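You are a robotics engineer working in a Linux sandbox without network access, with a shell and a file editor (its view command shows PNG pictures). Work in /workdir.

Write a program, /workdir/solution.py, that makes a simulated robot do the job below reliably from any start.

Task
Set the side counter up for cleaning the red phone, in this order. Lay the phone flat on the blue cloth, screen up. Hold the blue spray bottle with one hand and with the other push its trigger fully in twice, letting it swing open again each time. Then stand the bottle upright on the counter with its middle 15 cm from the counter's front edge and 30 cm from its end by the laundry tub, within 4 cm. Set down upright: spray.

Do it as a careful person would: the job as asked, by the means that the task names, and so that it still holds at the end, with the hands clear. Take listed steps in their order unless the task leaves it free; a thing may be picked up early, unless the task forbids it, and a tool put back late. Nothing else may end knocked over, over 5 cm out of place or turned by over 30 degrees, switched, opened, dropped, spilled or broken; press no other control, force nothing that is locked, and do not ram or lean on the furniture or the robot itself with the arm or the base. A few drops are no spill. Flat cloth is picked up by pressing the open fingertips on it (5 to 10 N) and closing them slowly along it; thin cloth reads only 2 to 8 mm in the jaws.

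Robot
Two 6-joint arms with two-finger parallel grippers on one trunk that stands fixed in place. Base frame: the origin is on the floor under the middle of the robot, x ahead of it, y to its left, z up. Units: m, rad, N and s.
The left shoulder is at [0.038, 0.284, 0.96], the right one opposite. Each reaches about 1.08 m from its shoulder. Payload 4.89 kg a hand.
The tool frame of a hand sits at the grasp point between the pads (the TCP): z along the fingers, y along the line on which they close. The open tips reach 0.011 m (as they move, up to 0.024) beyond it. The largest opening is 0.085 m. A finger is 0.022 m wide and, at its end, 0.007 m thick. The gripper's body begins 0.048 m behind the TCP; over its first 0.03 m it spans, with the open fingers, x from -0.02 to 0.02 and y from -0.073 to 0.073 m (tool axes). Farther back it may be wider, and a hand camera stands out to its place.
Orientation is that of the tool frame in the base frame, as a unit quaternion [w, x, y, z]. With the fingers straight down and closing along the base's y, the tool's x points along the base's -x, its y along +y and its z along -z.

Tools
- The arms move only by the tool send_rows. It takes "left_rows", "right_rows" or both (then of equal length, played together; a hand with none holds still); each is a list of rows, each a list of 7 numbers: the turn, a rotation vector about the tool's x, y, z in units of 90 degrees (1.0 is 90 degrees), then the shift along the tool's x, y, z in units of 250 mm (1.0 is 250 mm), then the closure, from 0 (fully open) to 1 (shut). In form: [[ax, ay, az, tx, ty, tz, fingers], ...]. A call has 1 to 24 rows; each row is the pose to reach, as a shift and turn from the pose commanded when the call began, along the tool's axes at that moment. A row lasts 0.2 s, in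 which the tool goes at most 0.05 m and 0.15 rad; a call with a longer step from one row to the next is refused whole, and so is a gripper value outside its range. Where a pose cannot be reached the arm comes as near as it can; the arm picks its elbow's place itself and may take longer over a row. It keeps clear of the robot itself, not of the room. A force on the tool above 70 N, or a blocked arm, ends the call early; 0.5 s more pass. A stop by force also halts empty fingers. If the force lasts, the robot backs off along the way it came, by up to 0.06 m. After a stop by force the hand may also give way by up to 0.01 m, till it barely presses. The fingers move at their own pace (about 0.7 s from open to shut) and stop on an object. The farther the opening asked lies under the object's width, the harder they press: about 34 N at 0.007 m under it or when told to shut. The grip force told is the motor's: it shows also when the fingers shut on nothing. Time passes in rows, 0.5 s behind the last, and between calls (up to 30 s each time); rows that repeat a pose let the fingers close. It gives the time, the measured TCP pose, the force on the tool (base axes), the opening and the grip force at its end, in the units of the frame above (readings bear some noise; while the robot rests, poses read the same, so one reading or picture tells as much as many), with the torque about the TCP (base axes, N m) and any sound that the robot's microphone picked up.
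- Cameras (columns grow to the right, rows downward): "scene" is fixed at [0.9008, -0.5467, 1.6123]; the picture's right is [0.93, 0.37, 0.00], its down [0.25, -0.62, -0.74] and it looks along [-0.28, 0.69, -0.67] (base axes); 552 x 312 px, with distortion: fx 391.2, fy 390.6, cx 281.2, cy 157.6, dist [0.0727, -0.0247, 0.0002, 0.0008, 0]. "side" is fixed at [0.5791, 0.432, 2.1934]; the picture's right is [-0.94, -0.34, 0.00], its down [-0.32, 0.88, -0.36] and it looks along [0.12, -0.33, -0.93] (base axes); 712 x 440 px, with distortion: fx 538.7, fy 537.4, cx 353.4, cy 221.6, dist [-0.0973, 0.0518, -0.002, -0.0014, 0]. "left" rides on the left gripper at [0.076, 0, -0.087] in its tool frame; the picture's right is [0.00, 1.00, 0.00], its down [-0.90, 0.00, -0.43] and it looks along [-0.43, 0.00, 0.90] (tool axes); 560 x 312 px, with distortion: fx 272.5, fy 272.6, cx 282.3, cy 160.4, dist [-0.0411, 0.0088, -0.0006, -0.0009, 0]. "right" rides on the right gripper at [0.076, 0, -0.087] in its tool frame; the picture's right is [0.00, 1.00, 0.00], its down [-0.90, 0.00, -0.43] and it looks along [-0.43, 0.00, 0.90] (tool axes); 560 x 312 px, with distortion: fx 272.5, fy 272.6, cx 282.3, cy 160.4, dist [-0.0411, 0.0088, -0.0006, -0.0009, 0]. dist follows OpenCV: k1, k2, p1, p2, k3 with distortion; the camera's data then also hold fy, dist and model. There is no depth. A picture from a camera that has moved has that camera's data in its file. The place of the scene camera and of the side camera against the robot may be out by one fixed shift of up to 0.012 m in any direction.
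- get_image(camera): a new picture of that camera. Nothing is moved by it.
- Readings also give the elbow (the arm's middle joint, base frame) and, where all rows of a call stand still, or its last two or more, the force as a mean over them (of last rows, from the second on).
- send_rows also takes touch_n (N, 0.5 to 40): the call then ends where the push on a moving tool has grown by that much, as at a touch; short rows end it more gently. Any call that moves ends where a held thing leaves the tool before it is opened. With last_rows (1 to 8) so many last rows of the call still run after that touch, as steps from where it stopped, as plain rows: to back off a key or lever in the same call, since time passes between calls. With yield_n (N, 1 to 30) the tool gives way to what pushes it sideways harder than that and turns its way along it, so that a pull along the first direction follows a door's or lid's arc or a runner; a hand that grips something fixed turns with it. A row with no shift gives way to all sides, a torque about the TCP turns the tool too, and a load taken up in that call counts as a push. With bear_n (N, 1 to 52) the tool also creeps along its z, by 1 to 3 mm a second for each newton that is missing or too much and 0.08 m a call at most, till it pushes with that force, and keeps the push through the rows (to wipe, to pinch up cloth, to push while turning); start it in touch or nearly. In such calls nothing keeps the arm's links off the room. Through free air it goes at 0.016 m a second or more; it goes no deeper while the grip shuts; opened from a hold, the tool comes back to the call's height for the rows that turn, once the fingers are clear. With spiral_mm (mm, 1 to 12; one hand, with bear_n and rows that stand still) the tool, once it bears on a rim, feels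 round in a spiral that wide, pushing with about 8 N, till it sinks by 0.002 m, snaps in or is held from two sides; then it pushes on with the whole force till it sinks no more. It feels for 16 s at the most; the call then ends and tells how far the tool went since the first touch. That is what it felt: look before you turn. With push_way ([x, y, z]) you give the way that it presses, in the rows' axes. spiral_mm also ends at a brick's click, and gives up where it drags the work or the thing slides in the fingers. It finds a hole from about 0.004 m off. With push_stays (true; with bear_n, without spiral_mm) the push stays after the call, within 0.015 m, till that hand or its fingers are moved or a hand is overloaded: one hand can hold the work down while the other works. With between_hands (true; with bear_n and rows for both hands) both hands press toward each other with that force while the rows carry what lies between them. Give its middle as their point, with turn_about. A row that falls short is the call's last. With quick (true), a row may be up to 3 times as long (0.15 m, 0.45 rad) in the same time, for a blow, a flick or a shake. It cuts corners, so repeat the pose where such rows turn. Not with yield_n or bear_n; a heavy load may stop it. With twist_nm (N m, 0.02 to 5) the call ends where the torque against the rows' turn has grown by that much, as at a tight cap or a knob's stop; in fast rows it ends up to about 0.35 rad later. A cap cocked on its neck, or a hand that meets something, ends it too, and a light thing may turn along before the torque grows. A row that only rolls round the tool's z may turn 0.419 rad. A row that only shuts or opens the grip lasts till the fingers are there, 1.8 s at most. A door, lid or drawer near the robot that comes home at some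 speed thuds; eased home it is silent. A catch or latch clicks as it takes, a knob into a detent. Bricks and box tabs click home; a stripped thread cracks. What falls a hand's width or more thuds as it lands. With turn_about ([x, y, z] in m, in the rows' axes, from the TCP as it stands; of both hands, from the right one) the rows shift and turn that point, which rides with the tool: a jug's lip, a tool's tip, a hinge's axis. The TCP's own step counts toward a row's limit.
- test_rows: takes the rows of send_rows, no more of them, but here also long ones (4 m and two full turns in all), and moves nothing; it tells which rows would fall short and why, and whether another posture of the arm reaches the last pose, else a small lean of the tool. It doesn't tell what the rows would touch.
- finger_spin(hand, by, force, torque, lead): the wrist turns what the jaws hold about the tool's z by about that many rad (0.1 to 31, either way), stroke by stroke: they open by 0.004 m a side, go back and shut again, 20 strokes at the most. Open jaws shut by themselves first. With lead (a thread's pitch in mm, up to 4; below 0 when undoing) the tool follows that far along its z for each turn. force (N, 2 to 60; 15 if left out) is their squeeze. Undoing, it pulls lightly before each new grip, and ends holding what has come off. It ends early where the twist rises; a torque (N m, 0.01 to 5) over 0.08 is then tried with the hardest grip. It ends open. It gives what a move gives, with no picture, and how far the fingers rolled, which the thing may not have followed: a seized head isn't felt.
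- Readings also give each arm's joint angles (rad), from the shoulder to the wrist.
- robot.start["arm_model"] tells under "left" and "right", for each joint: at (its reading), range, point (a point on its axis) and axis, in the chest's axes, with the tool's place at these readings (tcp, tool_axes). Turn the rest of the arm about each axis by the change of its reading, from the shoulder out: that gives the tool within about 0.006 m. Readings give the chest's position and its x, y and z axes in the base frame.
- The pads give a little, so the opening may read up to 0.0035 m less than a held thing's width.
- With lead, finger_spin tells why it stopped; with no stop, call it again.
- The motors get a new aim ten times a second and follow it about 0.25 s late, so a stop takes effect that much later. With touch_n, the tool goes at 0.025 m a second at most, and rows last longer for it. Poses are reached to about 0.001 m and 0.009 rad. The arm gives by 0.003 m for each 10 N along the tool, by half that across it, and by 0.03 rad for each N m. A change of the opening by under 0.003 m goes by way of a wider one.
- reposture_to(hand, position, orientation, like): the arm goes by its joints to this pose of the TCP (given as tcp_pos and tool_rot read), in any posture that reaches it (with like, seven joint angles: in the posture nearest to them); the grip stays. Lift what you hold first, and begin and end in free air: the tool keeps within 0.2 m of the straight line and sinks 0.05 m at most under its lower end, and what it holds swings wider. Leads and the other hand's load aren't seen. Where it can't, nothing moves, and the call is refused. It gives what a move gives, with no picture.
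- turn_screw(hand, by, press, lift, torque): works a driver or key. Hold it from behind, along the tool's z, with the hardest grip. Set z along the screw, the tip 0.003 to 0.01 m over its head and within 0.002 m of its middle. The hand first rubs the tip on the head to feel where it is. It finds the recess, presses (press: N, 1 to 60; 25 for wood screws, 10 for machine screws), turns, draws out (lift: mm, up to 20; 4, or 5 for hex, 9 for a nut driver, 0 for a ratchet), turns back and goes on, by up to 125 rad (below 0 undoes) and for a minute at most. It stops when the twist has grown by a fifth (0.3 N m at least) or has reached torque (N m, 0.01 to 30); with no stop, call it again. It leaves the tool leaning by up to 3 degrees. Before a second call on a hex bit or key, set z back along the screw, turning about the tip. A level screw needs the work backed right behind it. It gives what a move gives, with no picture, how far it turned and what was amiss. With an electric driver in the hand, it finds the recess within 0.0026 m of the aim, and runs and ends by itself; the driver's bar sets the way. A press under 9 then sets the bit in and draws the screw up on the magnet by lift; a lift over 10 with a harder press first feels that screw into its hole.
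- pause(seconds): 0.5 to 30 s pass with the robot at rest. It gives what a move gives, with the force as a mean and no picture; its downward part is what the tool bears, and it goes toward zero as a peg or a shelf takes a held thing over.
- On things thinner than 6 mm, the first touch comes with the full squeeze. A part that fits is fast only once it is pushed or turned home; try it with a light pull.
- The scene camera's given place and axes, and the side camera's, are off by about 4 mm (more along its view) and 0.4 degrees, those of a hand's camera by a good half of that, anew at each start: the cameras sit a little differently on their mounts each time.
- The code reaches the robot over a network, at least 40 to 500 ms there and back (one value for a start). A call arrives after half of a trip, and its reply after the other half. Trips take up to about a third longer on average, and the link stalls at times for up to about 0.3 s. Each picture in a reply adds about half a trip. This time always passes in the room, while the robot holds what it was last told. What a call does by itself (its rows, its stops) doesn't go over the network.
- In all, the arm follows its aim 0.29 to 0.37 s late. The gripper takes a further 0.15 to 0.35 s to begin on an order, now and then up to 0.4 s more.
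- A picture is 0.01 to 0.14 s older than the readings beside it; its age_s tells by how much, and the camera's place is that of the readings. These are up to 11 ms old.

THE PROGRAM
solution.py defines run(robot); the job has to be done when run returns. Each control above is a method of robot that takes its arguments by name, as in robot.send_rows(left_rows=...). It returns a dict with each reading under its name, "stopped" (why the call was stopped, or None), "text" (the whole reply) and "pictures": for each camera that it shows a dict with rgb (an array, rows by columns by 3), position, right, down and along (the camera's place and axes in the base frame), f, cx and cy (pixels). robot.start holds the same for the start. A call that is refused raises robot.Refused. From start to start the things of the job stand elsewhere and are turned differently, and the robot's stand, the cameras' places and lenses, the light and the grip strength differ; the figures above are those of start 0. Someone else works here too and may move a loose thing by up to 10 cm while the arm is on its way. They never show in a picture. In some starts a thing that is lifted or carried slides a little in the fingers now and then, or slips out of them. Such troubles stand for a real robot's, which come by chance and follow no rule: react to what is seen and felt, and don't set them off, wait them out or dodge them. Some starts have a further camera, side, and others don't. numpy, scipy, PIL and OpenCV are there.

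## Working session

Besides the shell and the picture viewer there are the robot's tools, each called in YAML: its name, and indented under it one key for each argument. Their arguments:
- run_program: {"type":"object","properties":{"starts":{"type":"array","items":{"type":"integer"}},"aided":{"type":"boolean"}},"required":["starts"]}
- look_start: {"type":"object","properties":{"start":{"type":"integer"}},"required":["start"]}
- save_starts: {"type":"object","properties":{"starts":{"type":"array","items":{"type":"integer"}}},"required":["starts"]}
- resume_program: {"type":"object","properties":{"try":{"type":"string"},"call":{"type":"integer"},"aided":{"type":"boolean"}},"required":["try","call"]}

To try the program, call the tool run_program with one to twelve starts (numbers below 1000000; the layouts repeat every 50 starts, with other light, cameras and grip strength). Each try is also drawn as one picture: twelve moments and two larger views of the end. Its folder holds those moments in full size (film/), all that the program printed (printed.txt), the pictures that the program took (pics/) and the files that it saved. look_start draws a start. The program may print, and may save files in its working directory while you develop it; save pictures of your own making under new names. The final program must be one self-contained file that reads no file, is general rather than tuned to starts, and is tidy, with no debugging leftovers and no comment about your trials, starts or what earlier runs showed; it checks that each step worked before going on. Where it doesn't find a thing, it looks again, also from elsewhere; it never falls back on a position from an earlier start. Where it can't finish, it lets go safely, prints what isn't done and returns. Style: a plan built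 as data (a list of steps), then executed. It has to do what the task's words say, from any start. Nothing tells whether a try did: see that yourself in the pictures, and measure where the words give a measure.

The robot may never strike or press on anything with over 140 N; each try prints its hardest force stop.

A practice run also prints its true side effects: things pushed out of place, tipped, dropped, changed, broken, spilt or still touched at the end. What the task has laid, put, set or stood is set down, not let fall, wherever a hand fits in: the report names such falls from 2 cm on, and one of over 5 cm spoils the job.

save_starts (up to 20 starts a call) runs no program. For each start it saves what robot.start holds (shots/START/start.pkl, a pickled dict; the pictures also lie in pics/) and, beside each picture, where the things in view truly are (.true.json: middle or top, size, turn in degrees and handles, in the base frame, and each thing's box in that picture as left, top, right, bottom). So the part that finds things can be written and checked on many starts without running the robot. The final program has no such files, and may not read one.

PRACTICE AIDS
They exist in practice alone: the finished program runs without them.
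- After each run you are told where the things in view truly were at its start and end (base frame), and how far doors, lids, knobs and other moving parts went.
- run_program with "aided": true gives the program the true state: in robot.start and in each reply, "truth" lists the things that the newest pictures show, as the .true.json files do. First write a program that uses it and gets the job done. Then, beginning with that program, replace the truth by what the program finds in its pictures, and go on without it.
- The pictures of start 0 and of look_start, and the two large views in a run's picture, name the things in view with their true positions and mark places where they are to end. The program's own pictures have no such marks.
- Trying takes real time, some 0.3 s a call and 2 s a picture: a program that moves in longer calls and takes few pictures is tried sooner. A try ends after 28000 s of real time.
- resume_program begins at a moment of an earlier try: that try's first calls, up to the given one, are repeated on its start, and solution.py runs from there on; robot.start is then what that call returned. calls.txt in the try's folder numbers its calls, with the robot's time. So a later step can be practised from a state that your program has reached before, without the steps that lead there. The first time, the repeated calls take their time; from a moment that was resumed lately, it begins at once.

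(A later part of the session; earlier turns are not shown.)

```bash
cd /workdir && ls . src dev runs && wc -l src/*.py dev/*.py && cat src/p1.py
```

```text
.:
dev
pics
runs
shots
solution.py
src
start0

dev:
base.py
build.sh
cal.py
crop.py
cs.py
dry.py
ed.py
fake.py
lm.py
logmont.py
m1.png
m2.png
mont.py
old
p2_truth.py
summ.py
t1.py
t2.py
t3.py
t4.py
t5.py
t6.py
tail.py
v2.py
v3.py
vt.py
x1.py
x2.py

runs:
002_start0
003_start0
004_start1
004_start4
005_start10
005_start11
005_start2
005_start5
005_start6
005_start7
005_start8
005_start9

src:
p1.py
p2.py
p3.py
   447 src/p1.py
   241 src/p2.py
   601 src/p3.py
   127 dev/base.py
    34 dev/cal.py
    22 dev/crop.py
    35 dev/cs.py
    16 dev/dry.py
    10 dev/ed.py
    95 dev/fake.py
    13 dev/lm.py
    12 dev/logmont.py
    14 dev/mont.py
    67 dev/p2_truth.py
     9 dev/summ.py
    13 dev/t1.py
    17 dev/t2.py
    16 dev/t3.py
    11 dev/t4.py
    22 dev/t5.py
    19 dev/t6.py
    35 dev/tail.py
     7 dev/v2.py
     7 dev/v3.py
    48 dev/vt.py
    24 dev/x1.py
    41 dev/x2.py
  2003 total
"""Set the side counter up for cleaning the phone.

The job is the list PLAN at the end of this file.  Lengths are in m, angles in rad, forces in N.
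A pose is a 4 x 4 matrix in the base frame; a place is (x, y, z, yaw) of a thing that stands level.
"""
from collections import namedtuple
from functools import lru_cache
from itertools import product

import cv2
import numpy as np
from scipy.optimize import minimize
from scipy.signal import find_peaks
from scipy.sparse.csgraph import dijkstra
from scipy.spatial.transform import Rotation

HANDS = ("left", "right")
OTHER = {"left": "right", "right": "left"}
SIDE = {"left": 1, "right": -1}
UP = np.array([0.0, 0.0, 1.0])
deg = np.radians
ALL_YAWS = deg(np.arange(-180, 180, 15))

# What the task asks for.
STROKES = 2
FROM_FRONT, FROM_END, GOAL_TOLERANCE = 0.15, 0.30, 0.04

# The things.  Phone: x along it.  Bottle: x toward the nozzle, origin under the neck.
PHONE_WIDTH, CLOTH_THICK = 0.073, 0.002
FLAT_SIZES = {"phone": (0.153, PHONE_WIDTH, 0.007), "cloth": (0.138, 0.138, CLOTH_THICK)}
BOTTLE_MIDDLE = 0.005
NECK_HEIGHT, NECK_WIDTH = 0.147, 0.028
COLLAR_HEIGHT, COLLAR_WIDTH = 0.171, 0.033
TRIGGER_PIVOT = np.array([0.0365, 0.0, 0.203])
TRIGGER_KNEE = np.array([0.047, 0.0, 0.171])
TRIGGER_SWING = deg(20)

# The gripper, and its camera in the tool frame.
FULL_OPEN = 0.085
EYE_AT, EYE_WAY = np.array([0.076, 0.0, -0.087]), np.array([-0.43, 0.0, 0.90])

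# The part of the counter that is searched for things: x and y ranges from its front corner by the tub.
WORK_AREA = [(0.0, 0.42), (-0.95, -0.05)]

# Space to keep out of, as (low, high) corners from the counter's front corner by the tub.
KEEP_OUT = [
    ((-0.01, -1.12, -1.0), (0.6, 0.7, 0.0)),      # counter and tub
    ((0.417, -0.595, 0.0), (0.6, -0.19, 0.302)),  # parts cabinet
    ((0.32, -1.07, 0.0), (0.6, -0.69, 0.135)),    # bins
    ((0.04, -0.155, 0.0), (0.42, 0.04, 0.15)),    # the strip where the clear jug stands
    ((0.0, -1.12, 0.0), (0.32, -0.88, 0.02)),     # small tools at the far end
    ((0.6, -2.0, -1.0), (1.0, 2.0, 2.0)),         # wall
]


class Setback(Exception):
    """A step did not go as planned; the executor makes all safe and tries again."""


# ---------------------------------------------------------------- geometry

def unit(v):
    return np.asarray(v, float) / np.linalg.norm(v, axis=-1, keepdims=True)


def dot(a, b):
    return np.sum(a * b, axis=-1)


def wrap(angle):
    return (angle + np.pi) % (2 * np.pi) - np.pi


def heading(angle):
    return np.stack([np.cos(angle), np.sin(angle), np.zeros_like(angle, float)], -1)


def pose(axes, origin):
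    out = np.zeros(np.broadcast_shapes(np.shape(axes)[:-2], np.shape(origin)[:-1]) + (4, 4))
    out[..., :3, :3], out[..., :3, 3], out[..., 3, 3] = axes, origin, 1
    return out


def frame(z, x, origin):
    """The pose with this z axis whose x axis comes nearest to x."""
    z = unit(z)
    x = unit(x - z * dot(x, z)[..., None])
    return pose(np.stack([x, np.cross(z, x), z], -1), origin)


def placed(place):
    place = np.asarray(place, float)
    x = heading(place[..., 3])
    return frame(np.broadcast_to(UP, x.shape), x, place[..., :3])


ROUGH_COUNTER = placed([0.6, 0.5, 0.9, 0.0])   # where to start looking for that corner


def place_of(at):
    return np.append(at[:3, 3], np.arctan2(at[1, 0], at[0, 0]))


def aimed(head, pitch, point):
    """A tool pose that points along a heading, pitched down, and closes on a level line."""
    way = heading(head)
    return frame(way * np.cos(pitch) - UP * np.sin(pitch), -way * np.sin(pitch) - UP * np.cos(pitch), point)


def shifted(at, shift):
    return pose(at[..., :3, :3], at[..., :3, 3] + shift)


def backed(at, distance):
    return shifted(at, -distance * at[..., :3, 2])


def moved(at, points):
    return points @ np.swapaxes(at[..., :3, :3], -1, -2) + at[..., None, :3, 3]


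def turn_between(a, b):
    return Rotation.from_matrix(a[:3, :3].T @ b[:3, :3]).as_rotvec()


def straight(a, b, step):
    """Poses from a (left out) to b, at most step apart and turning in proportion."""
    turn, shift = turn_between(a, b), b[:3, 3] - a[:3, 3]
    count = int(max(np.linalg.norm(shift), np.linalg.norm(turn) / 4) / step) + 1
    part = np.arange(1, count + 1)[:, None] / count
    return pose(a[:3, :3] @ Rotation.from_rotvec(turn * part).as_matrix(), a[:3, 3] + shift * part)


def box(at, low, high):
    low, high = np.array(low), np.array(high)
    return np.linalg.inv(at @ pose(np.eye(3), (low + high) / 2)), (high - low) / 2


def outside(points, block):
    """How far points lie outside a box (below 0: inside)."""
    over = np.abs(points @ block[0][:3, :3].T + block[0][:3, 3]) - block[1]
    return np.linalg.norm(np.maximum(over, 0), axis=-1) + np.minimum(over.max(-1), 0)


def beads(a, b, radius, count):
    """Balls (x, y, z, radius) strung from a to b."""
    a, b = np.asarray(a, float)[..., None, :], np.asarray(b, float)[..., None, :]
    centres = a + (b - a) * np.linspace(0, 1, count)[:, None]
    return np.concatenate([centres, np.full(centres.shape[:-1] + (1,), radius)], -1)


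def balls_moved(at, balls):
    centres = moved(at, balls[:, :3])
    return np.concatenate([centres, np.broadcast_to(balls[:, 3:], centres.shape[:-1] + (1,))], -1)


def balls_apart(a, b):
    square = dot(a[..., :3], a[..., :3])[..., None] + dot(b[..., :3], b[..., :3])[..., None, :] \
        - 2 * a[..., :3] @ np.swapaxes(b[..., :3], -1, -2)
    return (np.sqrt(np.abs(square)) - a[..., 3:] - b[..., None, :, 3]).min((-2, -1))


# ---------------------------------------------------------------- shapes

def tip_reach(opening):
    """How far the fingertips stand beyond the TCP: they swing forward as they close."""
    link, pivot = 0.0572, 0.005
    forward = lambda width: np.sqrt(link ** 2 - (width / 2 - pivot) ** 2)
    return 0.011 + forward(opening) - forward(FULL_OPEN)


PALM_BALLS = np.vstack([beads((0, 0, -0.25), (0, 0, -0.1), 0.043, 6),
                        beads((0, -0.04, -0.072), (0, 0.04, -0.072), 0.028, 3),
                        beads((-0.04, 0, -0.112), (-0.04, 0, -0.093), 0.028, 2),
                        [(0.078, 0, -0.1, 0.026)]])


def finger_balls(opening):
    y, tip = opening / 2, tip_reach(opening)
    return np.array([(0, side * (y + out), tip - back, radius) for side in (1, -1)
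                     for out, back, radius in ((0.003, 0.009, 0.012), (0.004, 0.026, 0.013), (0.008, 0.05, 0.021))])


def finger_parts(opening):
    """The fingers as convex parts: each a pad, and the links behind it."""
    y, tip = opening / 2, tip_reach(opening)
    ring = lambda z, half, inner, outer: [(x, across, z) for x in (-half, half) for across in (inner, outer)]
    pad = ring(tip + 0.002, 0.013, y - 0.002, y + 0.009) + ring(tip - 0.04, 0.014, y - 0.002, y + 0.018)
    links = ring(tip - 0.033, 0.02, y + 0.002, y + 0.025) + ring(-0.06, 0.022, y - 0.005, y + 0.04)
    return [np.array(part) * (1, side, 1) for part in (pad, links) for side in (1, -1)]


def band(low, high):
    """A convex part between two oval rings, each given as (z, half length, half width)."""
    angle = np.linspace(0, 2 * np.pi, 24, endpoint=False)
    return np.vstack([heading(angle) * (length, width, 0) + z * UP for z, length, width in (low, high)])


def slab(outline, width):
    """A convex part: an outline of (x, z) points drawn out along y."""
    return np.array([(x, y, z) for x, z in outline for y in (-width / 2, width / 2)])


@lru_cache
def bottle_parts(swing=0.0):
    """The bottle as convex parts, (colour, corners), with its trigger pushed in by an angle."""
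    body = [(0.0, 0.041, 0.0245), (0.071, 0.0422, 0.0252), (0.08, 0.0412, 0.025), (0.095, 0.0345, 0.021),
            (0.11, 0.0265, 0.018), (0.125, 0.018, 0.0168), (0.139, 0.0126, 0.0126), (0.162, 0.0126, 0.0126)]
    trigger = [slab([(0.033, 0.2), (0.04, 0.2), (0.047, 0.171), (0.04, 0.171)], 0.013),
               slab([(0.04, 0.171), (0.047, 0.171), (0.0435, 0.155), (0.038, 0.155)], 0.013)]
    hinge = Rotation.from_rotvec([0, swing, 0])
    return [("blue" if low[0] else "label", band(low, high)) for low, high in zip(body, body[1:])] + [
        ("orange", band((0.162, 0.016, 0.016), (0.182, 0.016, 0.016))),
        ("orange", band((0.182, 0.0105, 0.0105), (0.194, 0.0105, 0.0105))),
        ("white", slab([(-0.041, 0.183), (-0.035, 0.181), (-0.018, 0.192), (-0.018, 0.221), (-0.031, 0.218)], 0.024)),
        ("white", slab([(-0.018, 0.192), (0.012, 0.194), (0.044, 0.202), (0.044, 0.224), (-0.018, 0.221)], 0.024)),
        ("orange", slab([(0.044, 0.206), (0.058, 0.206), (0.058, 0.221), (0.044, 0.221)], 0.015)),
    ] + [("orange", hinge.apply(part - TRIGGER_PIVOT) + TRIGGER_PIVOT) for part in trigger]


Grip = namedtuple("Grip", "pose opening width cost")   # pose: of the tool, in the thing's frame
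Shape = namedtuple("Shape", "balls blocks")            # as a load, and as something in the way

SHAPES = {
    "phone": Shape(np.vstack([beads((-0.06, y, 0.004), (0.06, y, 0.004), 0.022, 5) for y in (-0.02, 0.02)]),
                   [((-0.08, -0.04, 0), (0.08, 0.04, 0.045))]),
    "bottle": Shape(np.vstack([beads((x, 0, 0.025), (x, 0, 0.085), 0.027, 3) for x in (-0.015, 0.015)]
                              + [beads((0, 0, 0.12), (0, 0, 0.17), 0.022, 3), [(0.042, 0, 0.167, 0.013)],
                                 beads((-0.028, 0, 0.205), (0.046, 0, 0.21), 0.018, 4)]),
                    [((-0.05, -0.034, 0), (0.05, 0.034, 0.11)), ((-0.034, -0.028, 0.11), (0.034, 0.028, 0.16)),
                     ((-0.049, -0.025, 0.148), (0.067, 0.025, 0.232))]),
}


def phone_grips():
    """Across the phone's width, leaning along its length, the lowest finger corner just off the counter."""
    grips = []
    for head, lean in product((0, np.pi), deg(np.arange(-48, 49, 6))):
        tips = heading(head) * 0.014 * np.sin(lean) + UP * (0.001 + 0.011 * abs(np.sin(lean)))
        grips.append(Grip(backed(aimed(head, np.pi / 2 - lean, tips), tip_reach(PHONE_WIDTH)),
                          FULL_OPEN, PHONE_WIDTH, 2.5 * lean ** 2))
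    return grips


def collar_grips():
    """Round the bottle's collar from behind or above: the trigger stays free and its push goes into the pads."""
    return [Grip(backed(aimed(0.0, pitch, COLLAR_HEIGHT * UP), 0.013), opening, COLLAR_WIDTH,
                 0.5 * (pitch - deg(30)) ** 2 + 0.5 * (opening < FULL_OPEN))
            for pitch in deg(np.arange(20, 101, 10)) for opening in (FULL_OPEN, 0.056)]


def neck_grips():
    """Round the bottle's neck, from every side on which the fingers pass its head and trigger."""
    ways = [(head, pitch) for head in (-60, -45, -30, -15, 0, 15, 30, 45, 60, 180) for pitch in (12, 18)]
    ways += [(-70, 12), (70, 12)]
    return [Grip(backed(aimed(deg(head), deg(pitch), NECK_HEIGHT * UP), 0.012), opening, NECK_WIDTH,
                 0.5 * (abs(head) == 70) + 0.5 * (opening < FULL_OPEN))
            for head, pitch in ways for opening in (FULL_OPEN, 0.05)]


def trigger_touches(hand):
    """Poses in the bottle's frame for shut fingers to lie sideways against the trigger, just under its knee."""
    return np.array([backed(aimed(np.pi + SIDE[hand] * deg(75), pitch,
                                  TRIGGER_KNEE + (0.0105, 0, -0.011 / np.cos(pitch))), 0.01)
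                     for pitch in deg([20, 28, 36])])


# ---------------------------------------------------------------- arms and routes

class Arm:
    """Closed-form kinematics of one arm, elbow up; the right arm is worked out as a mirrored left one."""

    def __init__(self, start, hand):
        model = start["arm_model"][hand]
        self.mirror = np.array([1.0, SIDE[hand], 1.0])
        self.chest = np.array(start["chest position"])
        points, tcp = np.array(model["point"]) * self.mirror, np.array(model["tcp"]) * self.mirror
        axes = np.array(model["axis"]) * self.mirror * SIDE[hand]
        across, wrist = unit(axes[1]), unit(axes[5])
        length = lambda v, axis: np.linalg.norm(v - axis * (v @ axis))
        self.root = points[0]
        self.upper, self.fore = length(points[3] - points[1], across), length(points[4] - points[3], across)
        self.inset = (points[0] - points[5]) @ across
        self.link, self.hand = (tcp - points[5]) @ wrist, length(tcp - points[5], wrist)
        self.low, self.high = np.delete(model["range"], 2, axis=0).T + [[0.05], [-0.05]]
        self.low[[2, 4]], self.high[4] = 0.2, np.pi - 0.2

    def joints(self, at):
        """Joint angles for tool poses; NaN out of reach, near a limit or near a singular posture."""
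        axes = at[..., :3, :3] * np.outer(self.mirror, self.mirror)
        x, z = axes[..., 0], axes[..., 2]
        wrist = (at[..., :3, 3] - self.chest) * self.mirror - self.root - self.hand * z
        with np.errstate(invalid="ignore", divide="ignore"):
            swing = np.arctan2(wrist[..., 1], wrist[..., 0]) \
                + np.arcsin(self.inset / np.hypot(wrist[..., 0], wrist[..., 1]))
            ahead, across = heading(swing), heading(swing + np.pi / 2)
            bend = np.arccos(-dot(z, across))
            link = unit(np.cross(z, across))
            end = wrist - self.link * link
            out, up = dot(end, ahead), end[..., 2]
            elbow = np.arccos((out ** 2 + up ** 2 - self.upper ** 2 - self.fore ** 2) / (2 * self.upper * self.fore))
            lift = np.arctan2(out, up) - np.arctan2(self.fore * np.sin(elbow), self.upper + self.fore * np.cos(elbow))
            pitch = (lift + elbow - np.arctan2(-link[..., 2], dot(link, ahead)) - self.low[3]) % (2 * np.pi)
            roll = np.arctan2(dot(x, np.cross(z, link)), -dot(x, link))
        q = np.stack([-swing, lift, elbow, pitch + self.low[3], bend, roll], -1)
        return np.where(((q > self.low) & (q < self.high)).all(-1, keepdims=True), q, np.nan)

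    def shape(self, q):
        """The tool's pose and balls along the arm (upper arm first) for joint angles."""
        ahead, across = heading(-q[..., 0]), heading(np.pi / 2 - q[..., 0])
        lean = lambda angle: np.sin(angle)[..., None] * ahead + np.cos(angle)[..., None] * UP
        elbow = self.root + self.upper * lean(q[..., 1])
        end = elbow + self.fore * lean(q[..., 1] + q[..., 2])
        pitch = q[..., 1] + q[..., 2] - q[..., 3]
        link, inner = lean(pitch + np.pi / 2), end - self.inset * across
        z = -np.sin(q[..., 4:5]) * lean(pitch) - np.cos(q[..., 4:5]) * across
        x = np.sin(q[..., 5:]) * np.cross(z, link) - np.cos(q[..., 5:]) * link
        tcp = inner + self.link * link + self.hand * z
        balls = np.concatenate([beads(self.root - 0.138 * across, elbow - 0.138 * across, 0.06, 6),
                                beads(elbow, end, 0.05, 8), beads(end + 0.015 * across, inner, 0.047, 4),
                                beads(inner - 0.015 * link, inner + self.link * link, 0.045, 3)], -2)
        balls[..., :3] = balls[..., :3] * self.mirror + self.chest
        return frame(z * self.mirror, x * self.mirror, tcp * self.mirror + self.chest), balls

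    def balls(self, q, opening):
        tool, links = self.shape(q)
        return np.concatenate([links, balls_moved(tool, np.vstack([PALM_BALLS, finger_balls(opening)]))], -2)


class Space:
    """The room one arm has: among boxes (the counter first), the other arm and its own links."""

    def __init__(self, arm, blocks, other, opening, load=None):
        self.arm, self.blocks, self.other, self.opening, self.load = arm, blocks, other, opening, load

    def gap(self, q, touching=False):
        """The least clearance at each posture; with touching, fingers and load may meet the counter."""
        q = np.asarray(q)
        out, good = np.full(q.shape[:-1], -1.0), np.isfinite(q).all(-1)
        body = self.arm.balls(q[good], self.opening)
        solid = body.shape[-2] - 6 * touching
        every = body if self.load is None else np.concatenate(
            [body, balls_moved(self.arm.shape(q[good])[0], self.load)], -2)
        gaps = [(outside(balls[..., :3], block) - balls[..., 3]).min(-1)
                for block, balls in zip(self.blocks, [body[:, :solid]] + [every] * len(self.blocks))]
        gaps.append(3 * balls_apart(body[:, :17], body[:, 26:]))
        if self.other is not None:
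            gaps.append(balls_apart(every, self.other))
        out[good] = np.min(gaps, axis=0)
        return out

    def cost(self, at, touching=False):
        """How awkward and tight tool poses are; infinite where they cannot be taken."""
        q = self.arm.joints(at)
        gap = self.gap(q, touching)
        return np.where(gap > 0.002, strain(q) + 2 * short_of(gap, 0.04), np.inf)


def short_of(value, enough):
    return (np.maximum(enough - value, 0) / enough) ** 2


def strain(q):
    return 2 * short_of(q[..., 2], 0.9) + 3 * short_of(np.sin(q[..., 4]), 0.65) \
        + short_of(np.pi - np.abs(q[..., 5]), 0.7)


def route(start, goal, stops, weights, judge, turning=()):
    """The cheapest way by straight legs over some of the stops, as close-set points, or None.

    judge gives each point's extra cost, infinite where it is barred; turning lists the angles that wrap.
    """
    def step(a, b):
        out = b - a
        out[..., turning] = wrap(out[..., turning])
        return out

    def leg(a, b):
        count = int(np.linalg.norm(step(a, b) * weights) / 0.008) + 2
        return a + step(a, b) * np.linspace(0, 1, count)[:, None]

    turning = list(turning)
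    length = lambda a, b: np.linalg.norm(step(a, b) * weights, axis=-1)
    extra = judge(stops, False)
    worth = length(start, stops) + length(stops, goal) + 0.1 * extra
    order = np.argsort(worth)[:np.isfinite(worth).sum()]
    nodes = np.vstack([start, goal, stops[order[:20]], stops[order[20:][::max(len(order) // 40, 1)]]])
    costs = length(nodes[:, None], nodes[None]) + 0.02
    known = np.zeros(costs.shape, bool)
    for _ in range(200):
        total, before = dijkstra(costs, indices=0, return_predecessors=True)
        if not np.isfinite(total[1]):
            return None
        path = [1]
        while path[0]:
            path.insert(0, before[path[0]])
        legs = list(zip(path, path[1:]))
        if all(known[pair] for pair in legs):
            return np.vstack([leg(nodes[a], nodes[b])[1:] for a, b in legs])
        for a, b in legs:
            if not known[a, b]:
                costs[a, b] = costs[b, a] = costs[a, b] * (1 + judge(leg(nodes[a], nodes[b]), True).mean())
                known[a, b] = known[b, a] = True
    return None


def free_route(space, start, goal):
    """Tool poses for an empty hand's way between two postures, or None."""
    random = np.random.default_rng(0)
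    stops = start + (goal - start) * random.random((400, 1)) \
        + random.normal(size=(400, 6)) * random.uniform(0.1, 0.6, (400, 1))
    stops = np.clip(stops, space.arm.low + 0.1, space.arm.high - 0.1)
    least = min(0.02, space.gap([start, goal]).min() - 0.003)

    def judge(q, _):
        gap = space.gap(q)
        ahead = space.arm.shape(q)[0][:, 0, 3] > 0.3
        return np.where((gap > least) & ahead, 4 * short_of(gap, 0.08), np.inf)

    way = route(start, goal, stops, np.array([0.7, 0.7, 0.5, 0.25, 0.25, 0.1]), judge)
    return None if way is None else space.arm.shape(way)[0]


def carry_route(space, grip, start, goal, counter):
    """Tool poses that take a held thing, level and low over the counter, from place to place, or None."""
    random = np.random.default_rng(0)
    stops = start + (goal - start) * random.random((600, 1))
    stops[:, :2] += random.normal(size=(600, 2)) * random.uniform(0.02, 0.15, (600, 1))
    stops[:, 2] += random.choice([0, 0, 0.02, 0.04], 600)
    stops[:, 3] = start[3] + wrap(goal[3] - start[3]) * random.random(600) \
        + random.normal(size=600) * random.choice([0.3, 0.8, 2.0], 600)
    ends = np.array([start, goal])
    inward = lambda places: moved(np.linalg.inv(counter), places[:, :3])[:, 0]
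    least = min(0.012, space.gap(space.arm.joints(placed(ends) @ grip), True).min() - 0.003)
    brink = min(0.04, inward(ends).min() - 0.003)

    def judge(places, in_a_row):
        q = space.arm.joints(placed(places) @ grip)
        gap = space.gap(q, True)
        smooth = not in_a_row or np.abs(np.diff(q, axis=0)).max() < 0.4
        extra = 5 * short_of(gap, 0.04) + 0.5 * strain(q) + 3 * short_of(inward(places), 0.1) \
            + 15 * np.maximum(places[:, 2] - ends[:, 2].max(), 0)
        return np.where((gap > least) & (inward(places) > brink) & smooth, extra, np.inf)

    way = route(start, goal, stops, np.array([1, 1, 1, 0.15]), judge, turning=[3])
    return None if way is None else placed(way) @ grip
```

```bash
cd /workdir && cat src/p2.py
```

```text
# ---------------------------------------------------------------- seeing

COLOURS = ("none", "blue", "label", "orange", "white")


def ramp(value, zero, width):
    return np.clip((value - zero) / width, -1, 1)


def grid(at, xs, ys):
    """Points of a pose's x-y plane, as rows of x and columns of y."""
    return moved(at, np.stack(np.meshgrid(xs, ys, [0.0], indexing="ij"), -1)[:, :, 0])


class Picture:
    """A hand camera's picture, with the parts that the robot itself fills marked as unknown."""

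    def __init__(self, data, hand, tool):
        self.data, self.hand, self.tool, self.eye = data, hand, tool, np.array(data["position"])
        self.axes = np.array([data["right"], data["down"], data["along"]])
        self.light = np.log(cv2.GaussianBlur(data["rgb"].astype(np.float32), (0, 0), 0.6) + 4)
        self.known = np.ones(self.light.shape[:2], np.float32)
        self.maps, self.stack = {}, None

    def project(self, points):
        local = (points - self.eye) @ self.axes.T
        x, y = np.moveaxis(local[..., :2] / np.maximum(local[..., 2:], 0.01), -1, 0)
        k1, k2, p1, p2, k3 = self.data.get("dist", np.zeros(5))
        r = np.minimum(x * x + y * y, 2.0)
        gain = 1 + r * (k1 + r * (k2 + r * k3)) + 2 * p1 * y.clip(-2, 2) + 2 * p2 * x.clip(-2, 2)
        return np.stack([self.data["f"] * (x * gain + p2 * r) + self.data["cx"],
                         self.data.get("fy", self.data["f"]) * (y * gain + p1 * r) + self.data["cy"]], -1)

    def sample(self, image, points):
        """An image's values where a grid of points shows; 0 beyond its border."""
        return cv2.remap(image, self.project(points).astype(np.float32), None, cv2.INTER_LINEAR)

    def hide(self, parts, balls):
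        for corners in parts:
            cv2.fillConvexPoly(self.known, cv2.convexHull(self.project(corners).astype(np.int32)), 0)
        for ball in balls:
            way = ball[:3] - self.eye
            depth = way @ self.axes[2]
            if depth > 1.5 * ball[3] and depth > 0.5 * np.linalg.norm(way):
                radius = self.data["f"] * ball[3] * np.linalg.norm(way) / depth ** 2
                cv2.circle(self.known, self.project(ball[:3]).astype(int).tolist(), int(radius) + 2, 0, -1)

    def adjust(self, neutral, sideways):
        """Correct the camera's place, and map the evidence (-1 to 1) for each colour against a neutral one."""
        self.eye = self.eye + sideways * self.tool[:3, 1]
        red, green, blue = np.moveaxis(self.light - neutral, -1, 0)
        reddish, bluish = red - green, blue - green
        least = lambda *maps: np.min(maps, axis=0)
        dark = ramp(-green, 0.85, 0.35)
        deep_blue = np.maximum(ramp(bluish, 0.27, 0.08), least(ramp(blue - red, 0.2, 0.25), dark))
        orange = least(ramp(reddish, np.minimum(0.16 - 0.1 * bluish, 0.32), 0.08), ramp(-bluish, 0.22, 0.15),
                       ramp(-reddish, -0.75, 0.1))
        pale = least(ramp(green, -0.8, 0.2), ramp(-np.abs(blue - red), -0.32, 0.1))
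        phone = np.maximum(dark, least(ramp(reddish, 0.4, 0.2), ramp(bluish, -0.45, 0.1)))
        cloth = least(ramp(blue - red, 0.24, 0.12), ramp(-bluish, -0.33, 0.05))
        bottle = np.maximum(ramp(bluish, 0.27, 0.08), orange) > 0
        maps = {"none": 0 * pale, "blue": deep_blue, "orange": 2 * orange, "white": 0.3 * (pale - 1),
                "label": 0.5 * np.max([deep_blue, orange, pale - 1], axis=0),
                "phone": phone * ~bottle, "cloth": cloth * ~(bottle | (phone > 0))}
        self.maps = {name: (image * self.known).astype(np.float32) for name, image in maps.items()}
        self.maps["orange"] += (1 - self.known) * maps["orange"].clip(0)
        self.stack = np.array([self.maps[colour] for colour in COLOURS])

    def match(self, parts):
        """The colour index and the evidence at each pixel that coloured convex parts would cover."""
        spots = self.project(np.vstack([corners for _, corners in parts]))
        size = self.known.shape[::-1]
        low, high = np.clip([spots.min(0), spots.max(0) + 2], 0, size).astype(int)
        if (high <= low).any():
            return np.zeros(0, int), np.zeros(0)
        outlines = np.split(((spots - low) * 16).astype(np.int32), np.cumsum([len(c) for _, c in parts])[:-1])
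        canvas = np.zeros((high - low)[::-1], np.uint8)
        for index in np.argsort([-np.linalg.norm(corners.mean(0) - self.eye) for _, corners in parts]):
            cv2.fillConvexPoly(canvas, cv2.convexHull(outlines[index]), COLOURS.index(parts[index][0]), shift=4)
        rows, columns = np.nonzero(canvas)
        colours = canvas[rows, columns]
        return colours, self.stack[colours, rows + low[1], columns + low[0]]


def flat_template(size, yaw, cell, reach):
    """Weights for a rectangle seen from above: above 0 just inside its outline, below 0 just outside."""
    ticks = np.arange(-reach, reach + 1) * cell
    over = np.abs(grid(placed([0, 0, 0, -yaw]), ticks, ticks)[..., :2]) - np.array(size[:2]) / 2
    beyond = over.max(-1)
    band = np.where(beyond < 0, 0.1 + 0.9 * (beyond > -0.012), 1.0 * (beyond < 0.012))
    return (-ramp(beyond, 0, max(cell, 0.0015)) * band).astype(np.float32)


def search_flat(pictures, name, at, spans, cell, yaws):
    """The best place for a flat thing within spans of a pose: (place, agreement, share of it in view)."""
    size = FLAT_SIZES[name]
    reach = int((np.hypot(*size[:2]) / 2 + 0.018) / cell)
    xs, ys = (np.arange(round(low / cell) - reach, round(high / cell) + reach + 1) * cell for low, high in spans)
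    points = grid(shifted(at, size[2] * UP), xs, ys)
    views = np.array([picture.sample(picture.maps[name], points) for picture in pictures])
    evidence = views.sum(0) / np.maximum(np.abs(views).sum(0), 1)
    templates = [flat_template(size, yaw, cell, reach) for yaw in yaws]
    scores = np.array([cv2.matchTemplate(evidence, template, cv2.TM_CCORR) for template in templates])
    turn, row, column = np.unravel_index(scores.argmax(), scores.shape)
    products = evidence[row:row + 2 * reach + 1, column:column + 2 * reach + 1] * templates[turn]
    halves = [products[templates[turn] > 0], products[templates[turn] < 0]]
    place = np.append(points[row + reach, column + reach] - size[2] * UP, place_of(at)[3] + yaws[turn])
    return (place, min(half.sum() / max(np.abs(half).sum(), 1) for half in halves),
            np.abs(halves[0]).sum() / templates[turn].clip(0).sum())


def fit_flat(pictures, name, place):
    """A flat thing's place, refined from a rough one, or None if the pictures do not show it there."""
    for span, cell, turns in ((0.02, 0.002, np.arange(-12, 13, 3)), (0.004, 0.001, np.arange(-3, 3.1, 0.75))):
        place, agreement, seen = search_flat(pictures, name, placed(place), [(-span, span)] * 2, cell, deg(turns))
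    trace("Q", (name, round(float(agreement), 2), round(float(seen), 2)))
    return place if agreement > 0.55 and seen > 0.3 else None


def find_flat(pictures, name, counter):
    rough = search_flat(pictures, name, counter, WORK_AREA, 0.004, deg(np.arange(-90, 90, 6)))[0]
    return fit_flat(pictures, name, rough)


def bottle_match(pictures, at, swing=0.0):
    parts = [(colour, moved(at, corners)) for colour, corners in bottle_parts(swing)]
    return [np.concatenate(column) for column in zip(*(picture.match(parts) for picture in pictures))]


def bottle_score(pictures, at, swing=0.0):
    return bottle_match(pictures, at, swing)[1].sum()


def fit_bottle(pictures, at, slack):
    """The bottle's pose, refined from a rough one, or None if the pictures do not show it there.

    slack tells how far it may be out: along x, y and z, and about them, in the base frame.
    """
    slack = np.array(slack)
    free, pivot = slack > 0, moved(at, NECK_HEIGHT * UP[None])[0]
    weight = 0.004 * np.abs(bottle_match(pictures, at)[1]).sum()

    def varied(values):
        change = np.zeros(6)
        change[free] = values * slack[free]
        turn = Rotation.from_rotvec(change[3:]).as_matrix()
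        return pose(turn, pivot - turn @ pivot + change[:3]) @ at

    values = np.zeros(free.sum())
    for spread in (0.8, 0.3):
        simplex = values + spread * np.vstack([0 * values, np.eye(len(values))])
        values = minimize(lambda v: weight * v @ v - bottle_score(pictures, varied(v)), values, method="Nelder-Mead",
                          options={"initial_simplex": simplex, "xatol": 0.04, "fatol": np.inf, "maxfev": 400}).x
    colours, evidence = bottle_match(pictures, varied(values))
    blue, orange = (evidence[colours == COLOURS.index(colour)] for colour in ("blue", "orange"))
    trace("Q", ("bottle", round(float(blue.sum() / max(np.abs(blue).sum(), 1)), 2), round(float(orange.sum() / max(np.abs(orange).sum(), 1)), 2), int(np.abs(blue).sum()), int(np.abs(orange).sum())))
    shown = blue.sum() > 0.6 * np.abs(blue).sum() + 100 and orange.sum() > -0.2 * np.abs(orange).sum()
    return varied(values) if shown and np.abs(values).max() < 3 else None


STANDING = (0.007, 0.007, 0.004, 0, 0, 0.15)
IN_HAND = (0.005, 0.005, 0.01, 0.08, 0.08, 0.06)


def find_bottle(pictures, counter):
    """Where the bottle stands: its axis from the colours along it, then its heading from its shape."""
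    points = grid(counter, *(np.arange(low, high, 0.004) for low, high in WORK_AREA))
    marks = [("blue", 0.085), ("blue", 0.11), ("blue", 0.13), ("blue", 0.15), ("orange", COLLAR_HEIGHT)]
    votes = sum(picture.sample(picture.maps[colour], points + height * UP)
                for picture in pictures for colour, height in marks)
    votes = cv2.GaussianBlur(votes, (0, 0), 1.5)
    foot = points[np.unravel_index(votes.argmax(), votes.shape)]
    at = max((placed([*foot, yaw]) for yaw in ALL_YAWS), key=lambda at: bottle_score(pictures, at))
    at = fit_bottle(pictures, at, STANDING)
    return None if at is None else place_of(at)


def find_edge(pictures, at, reach, stretch):
    """The first sharp edge that the pictures agree on, going out along a pose's x: a point on it, or None."""
    outward = np.arange(0, reach, 0.002)
    points, profiles = grid(at, outward, np.arange(-stretch / 2, stretch / 2, 0.004)), []
    for picture in pictures:
        light = cv2.GaussianBlur(picture.sample(picture.light, points), (9, 1), 0)
        seen = cv2.erode(picture.sample(picture.known, points), np.ones((9, 9))) > 0.99
        change = np.linalg.norm(np.gradient(light, axis=0), axis=-1) + 1e-4
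        profiles.append([np.percentile(row[keep], 35) if keep.mean() > 0.6 else np.nan
                         for row, keep in zip(change, seen)])
    counts = np.isfinite(profiles).sum(0)
    sharpness = np.exp(np.nansum(np.log(profiles), axis=0) / counts.clip(1)) * (counts > 1)
    peaks = find_peaks(sharpness, height=max(0.5 * sharpness.max(), 0.015))[0]
    return at[:3, 3] + outward[peaks[0]] * at[:3, 0] if len(peaks) else None


def find_height(pictures):
    """The counter's height, where the lines of sight of both hands to the cloth meet, or None."""
    rough = search_flat(pictures, "cloth", ROUGH_COUNTER, WORK_AREA, 0.004, deg(np.arange(-45, 45, 6)))[0]
    sights = [(picture, fit_flat([picture], "cloth", rough)) for picture in pictures]
    sights = [(picture, place) for picture, place in sights if place is not None]
    if len({picture.hand for picture, _ in sights}) < 2:
        return None
    eyes = np.array([picture.eye for picture, _ in sights])
    ways = unit([place[:3] + CLOTH_THICK * UP for _, place in sights] - eyes)
    normals = np.eye(3) - ways[:, :, None] * ways[:, None]
    return np.linalg.solve(normals.sum(0), (normals @ eyes[..., None]).sum(0))[2, 0]


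def find_counter(pictures):
    """The pose of the counter's front corner by the tub, x into the counter, or None."""
    height = find_height(pictures)
    if height is None:
        return None
    inside = ROUGH_COUNTER[0, 3] + 0.12
    near, far = (find_edge(pictures, placed([inside, y, height, np.pi]), 0.2, 0.35) for y in (0.22, -0.28))
    if near is None or far is None:
        return None
    along = unit(near - far)
    yaw = np.arctan2(along[1], along[0])
    end = find_edge([picture for picture in pictures if picture.hand == "left"],
                    placed([*(near + 0.16 * np.cross(along, UP)), yaw]), 0.55, 0.28)
    if end is None or abs(yaw - np.pi / 2) > 0.1:
        return None
    return placed([*(near + along * ((end - near) @ along)), yaw - np.pi / 2])


def counter_colour(pictures):
    points = grid(ROUGH_COUNTER, np.arange(0.04, 0.25, 0.01), np.arange(-0.8, -0.2, 0.01))
    return np.median(np.vstack([picture.sample(picture.light, points)[picture.sample(picture.known, points) > 0.99]
                                for picture in pictures]), axis=0)


def sideways_error(pictures):
    """How far a camera sits beside its given place, from the mirror line between its open fingers."""
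    picture = pictures[0]
    brightest = np.max([other.light[..., 1] for other in pictures], axis=0)
    fingers = ramp(np.median(brightest) - brightest, 0.8, 0.3).astype(np.float32) + 1
    ys, zs = np.arange(-350, 351) * 0.0002, np.arange(-0.008, 0.012, 0.001)
    view = picture.sample(fingers, grid(picture.tool @ frame(np.array([1.0, 0, 0]), UP, np.zeros(3)), zs, ys))
    shifts = np.arange(-80, 81)
    agreement = [-np.abs(view - np.roll(view[:, ::-1], shift, axis=1)).sum() for shift in shifts]
    return shifts[np.argmax(agreement)] * 0.0001
```

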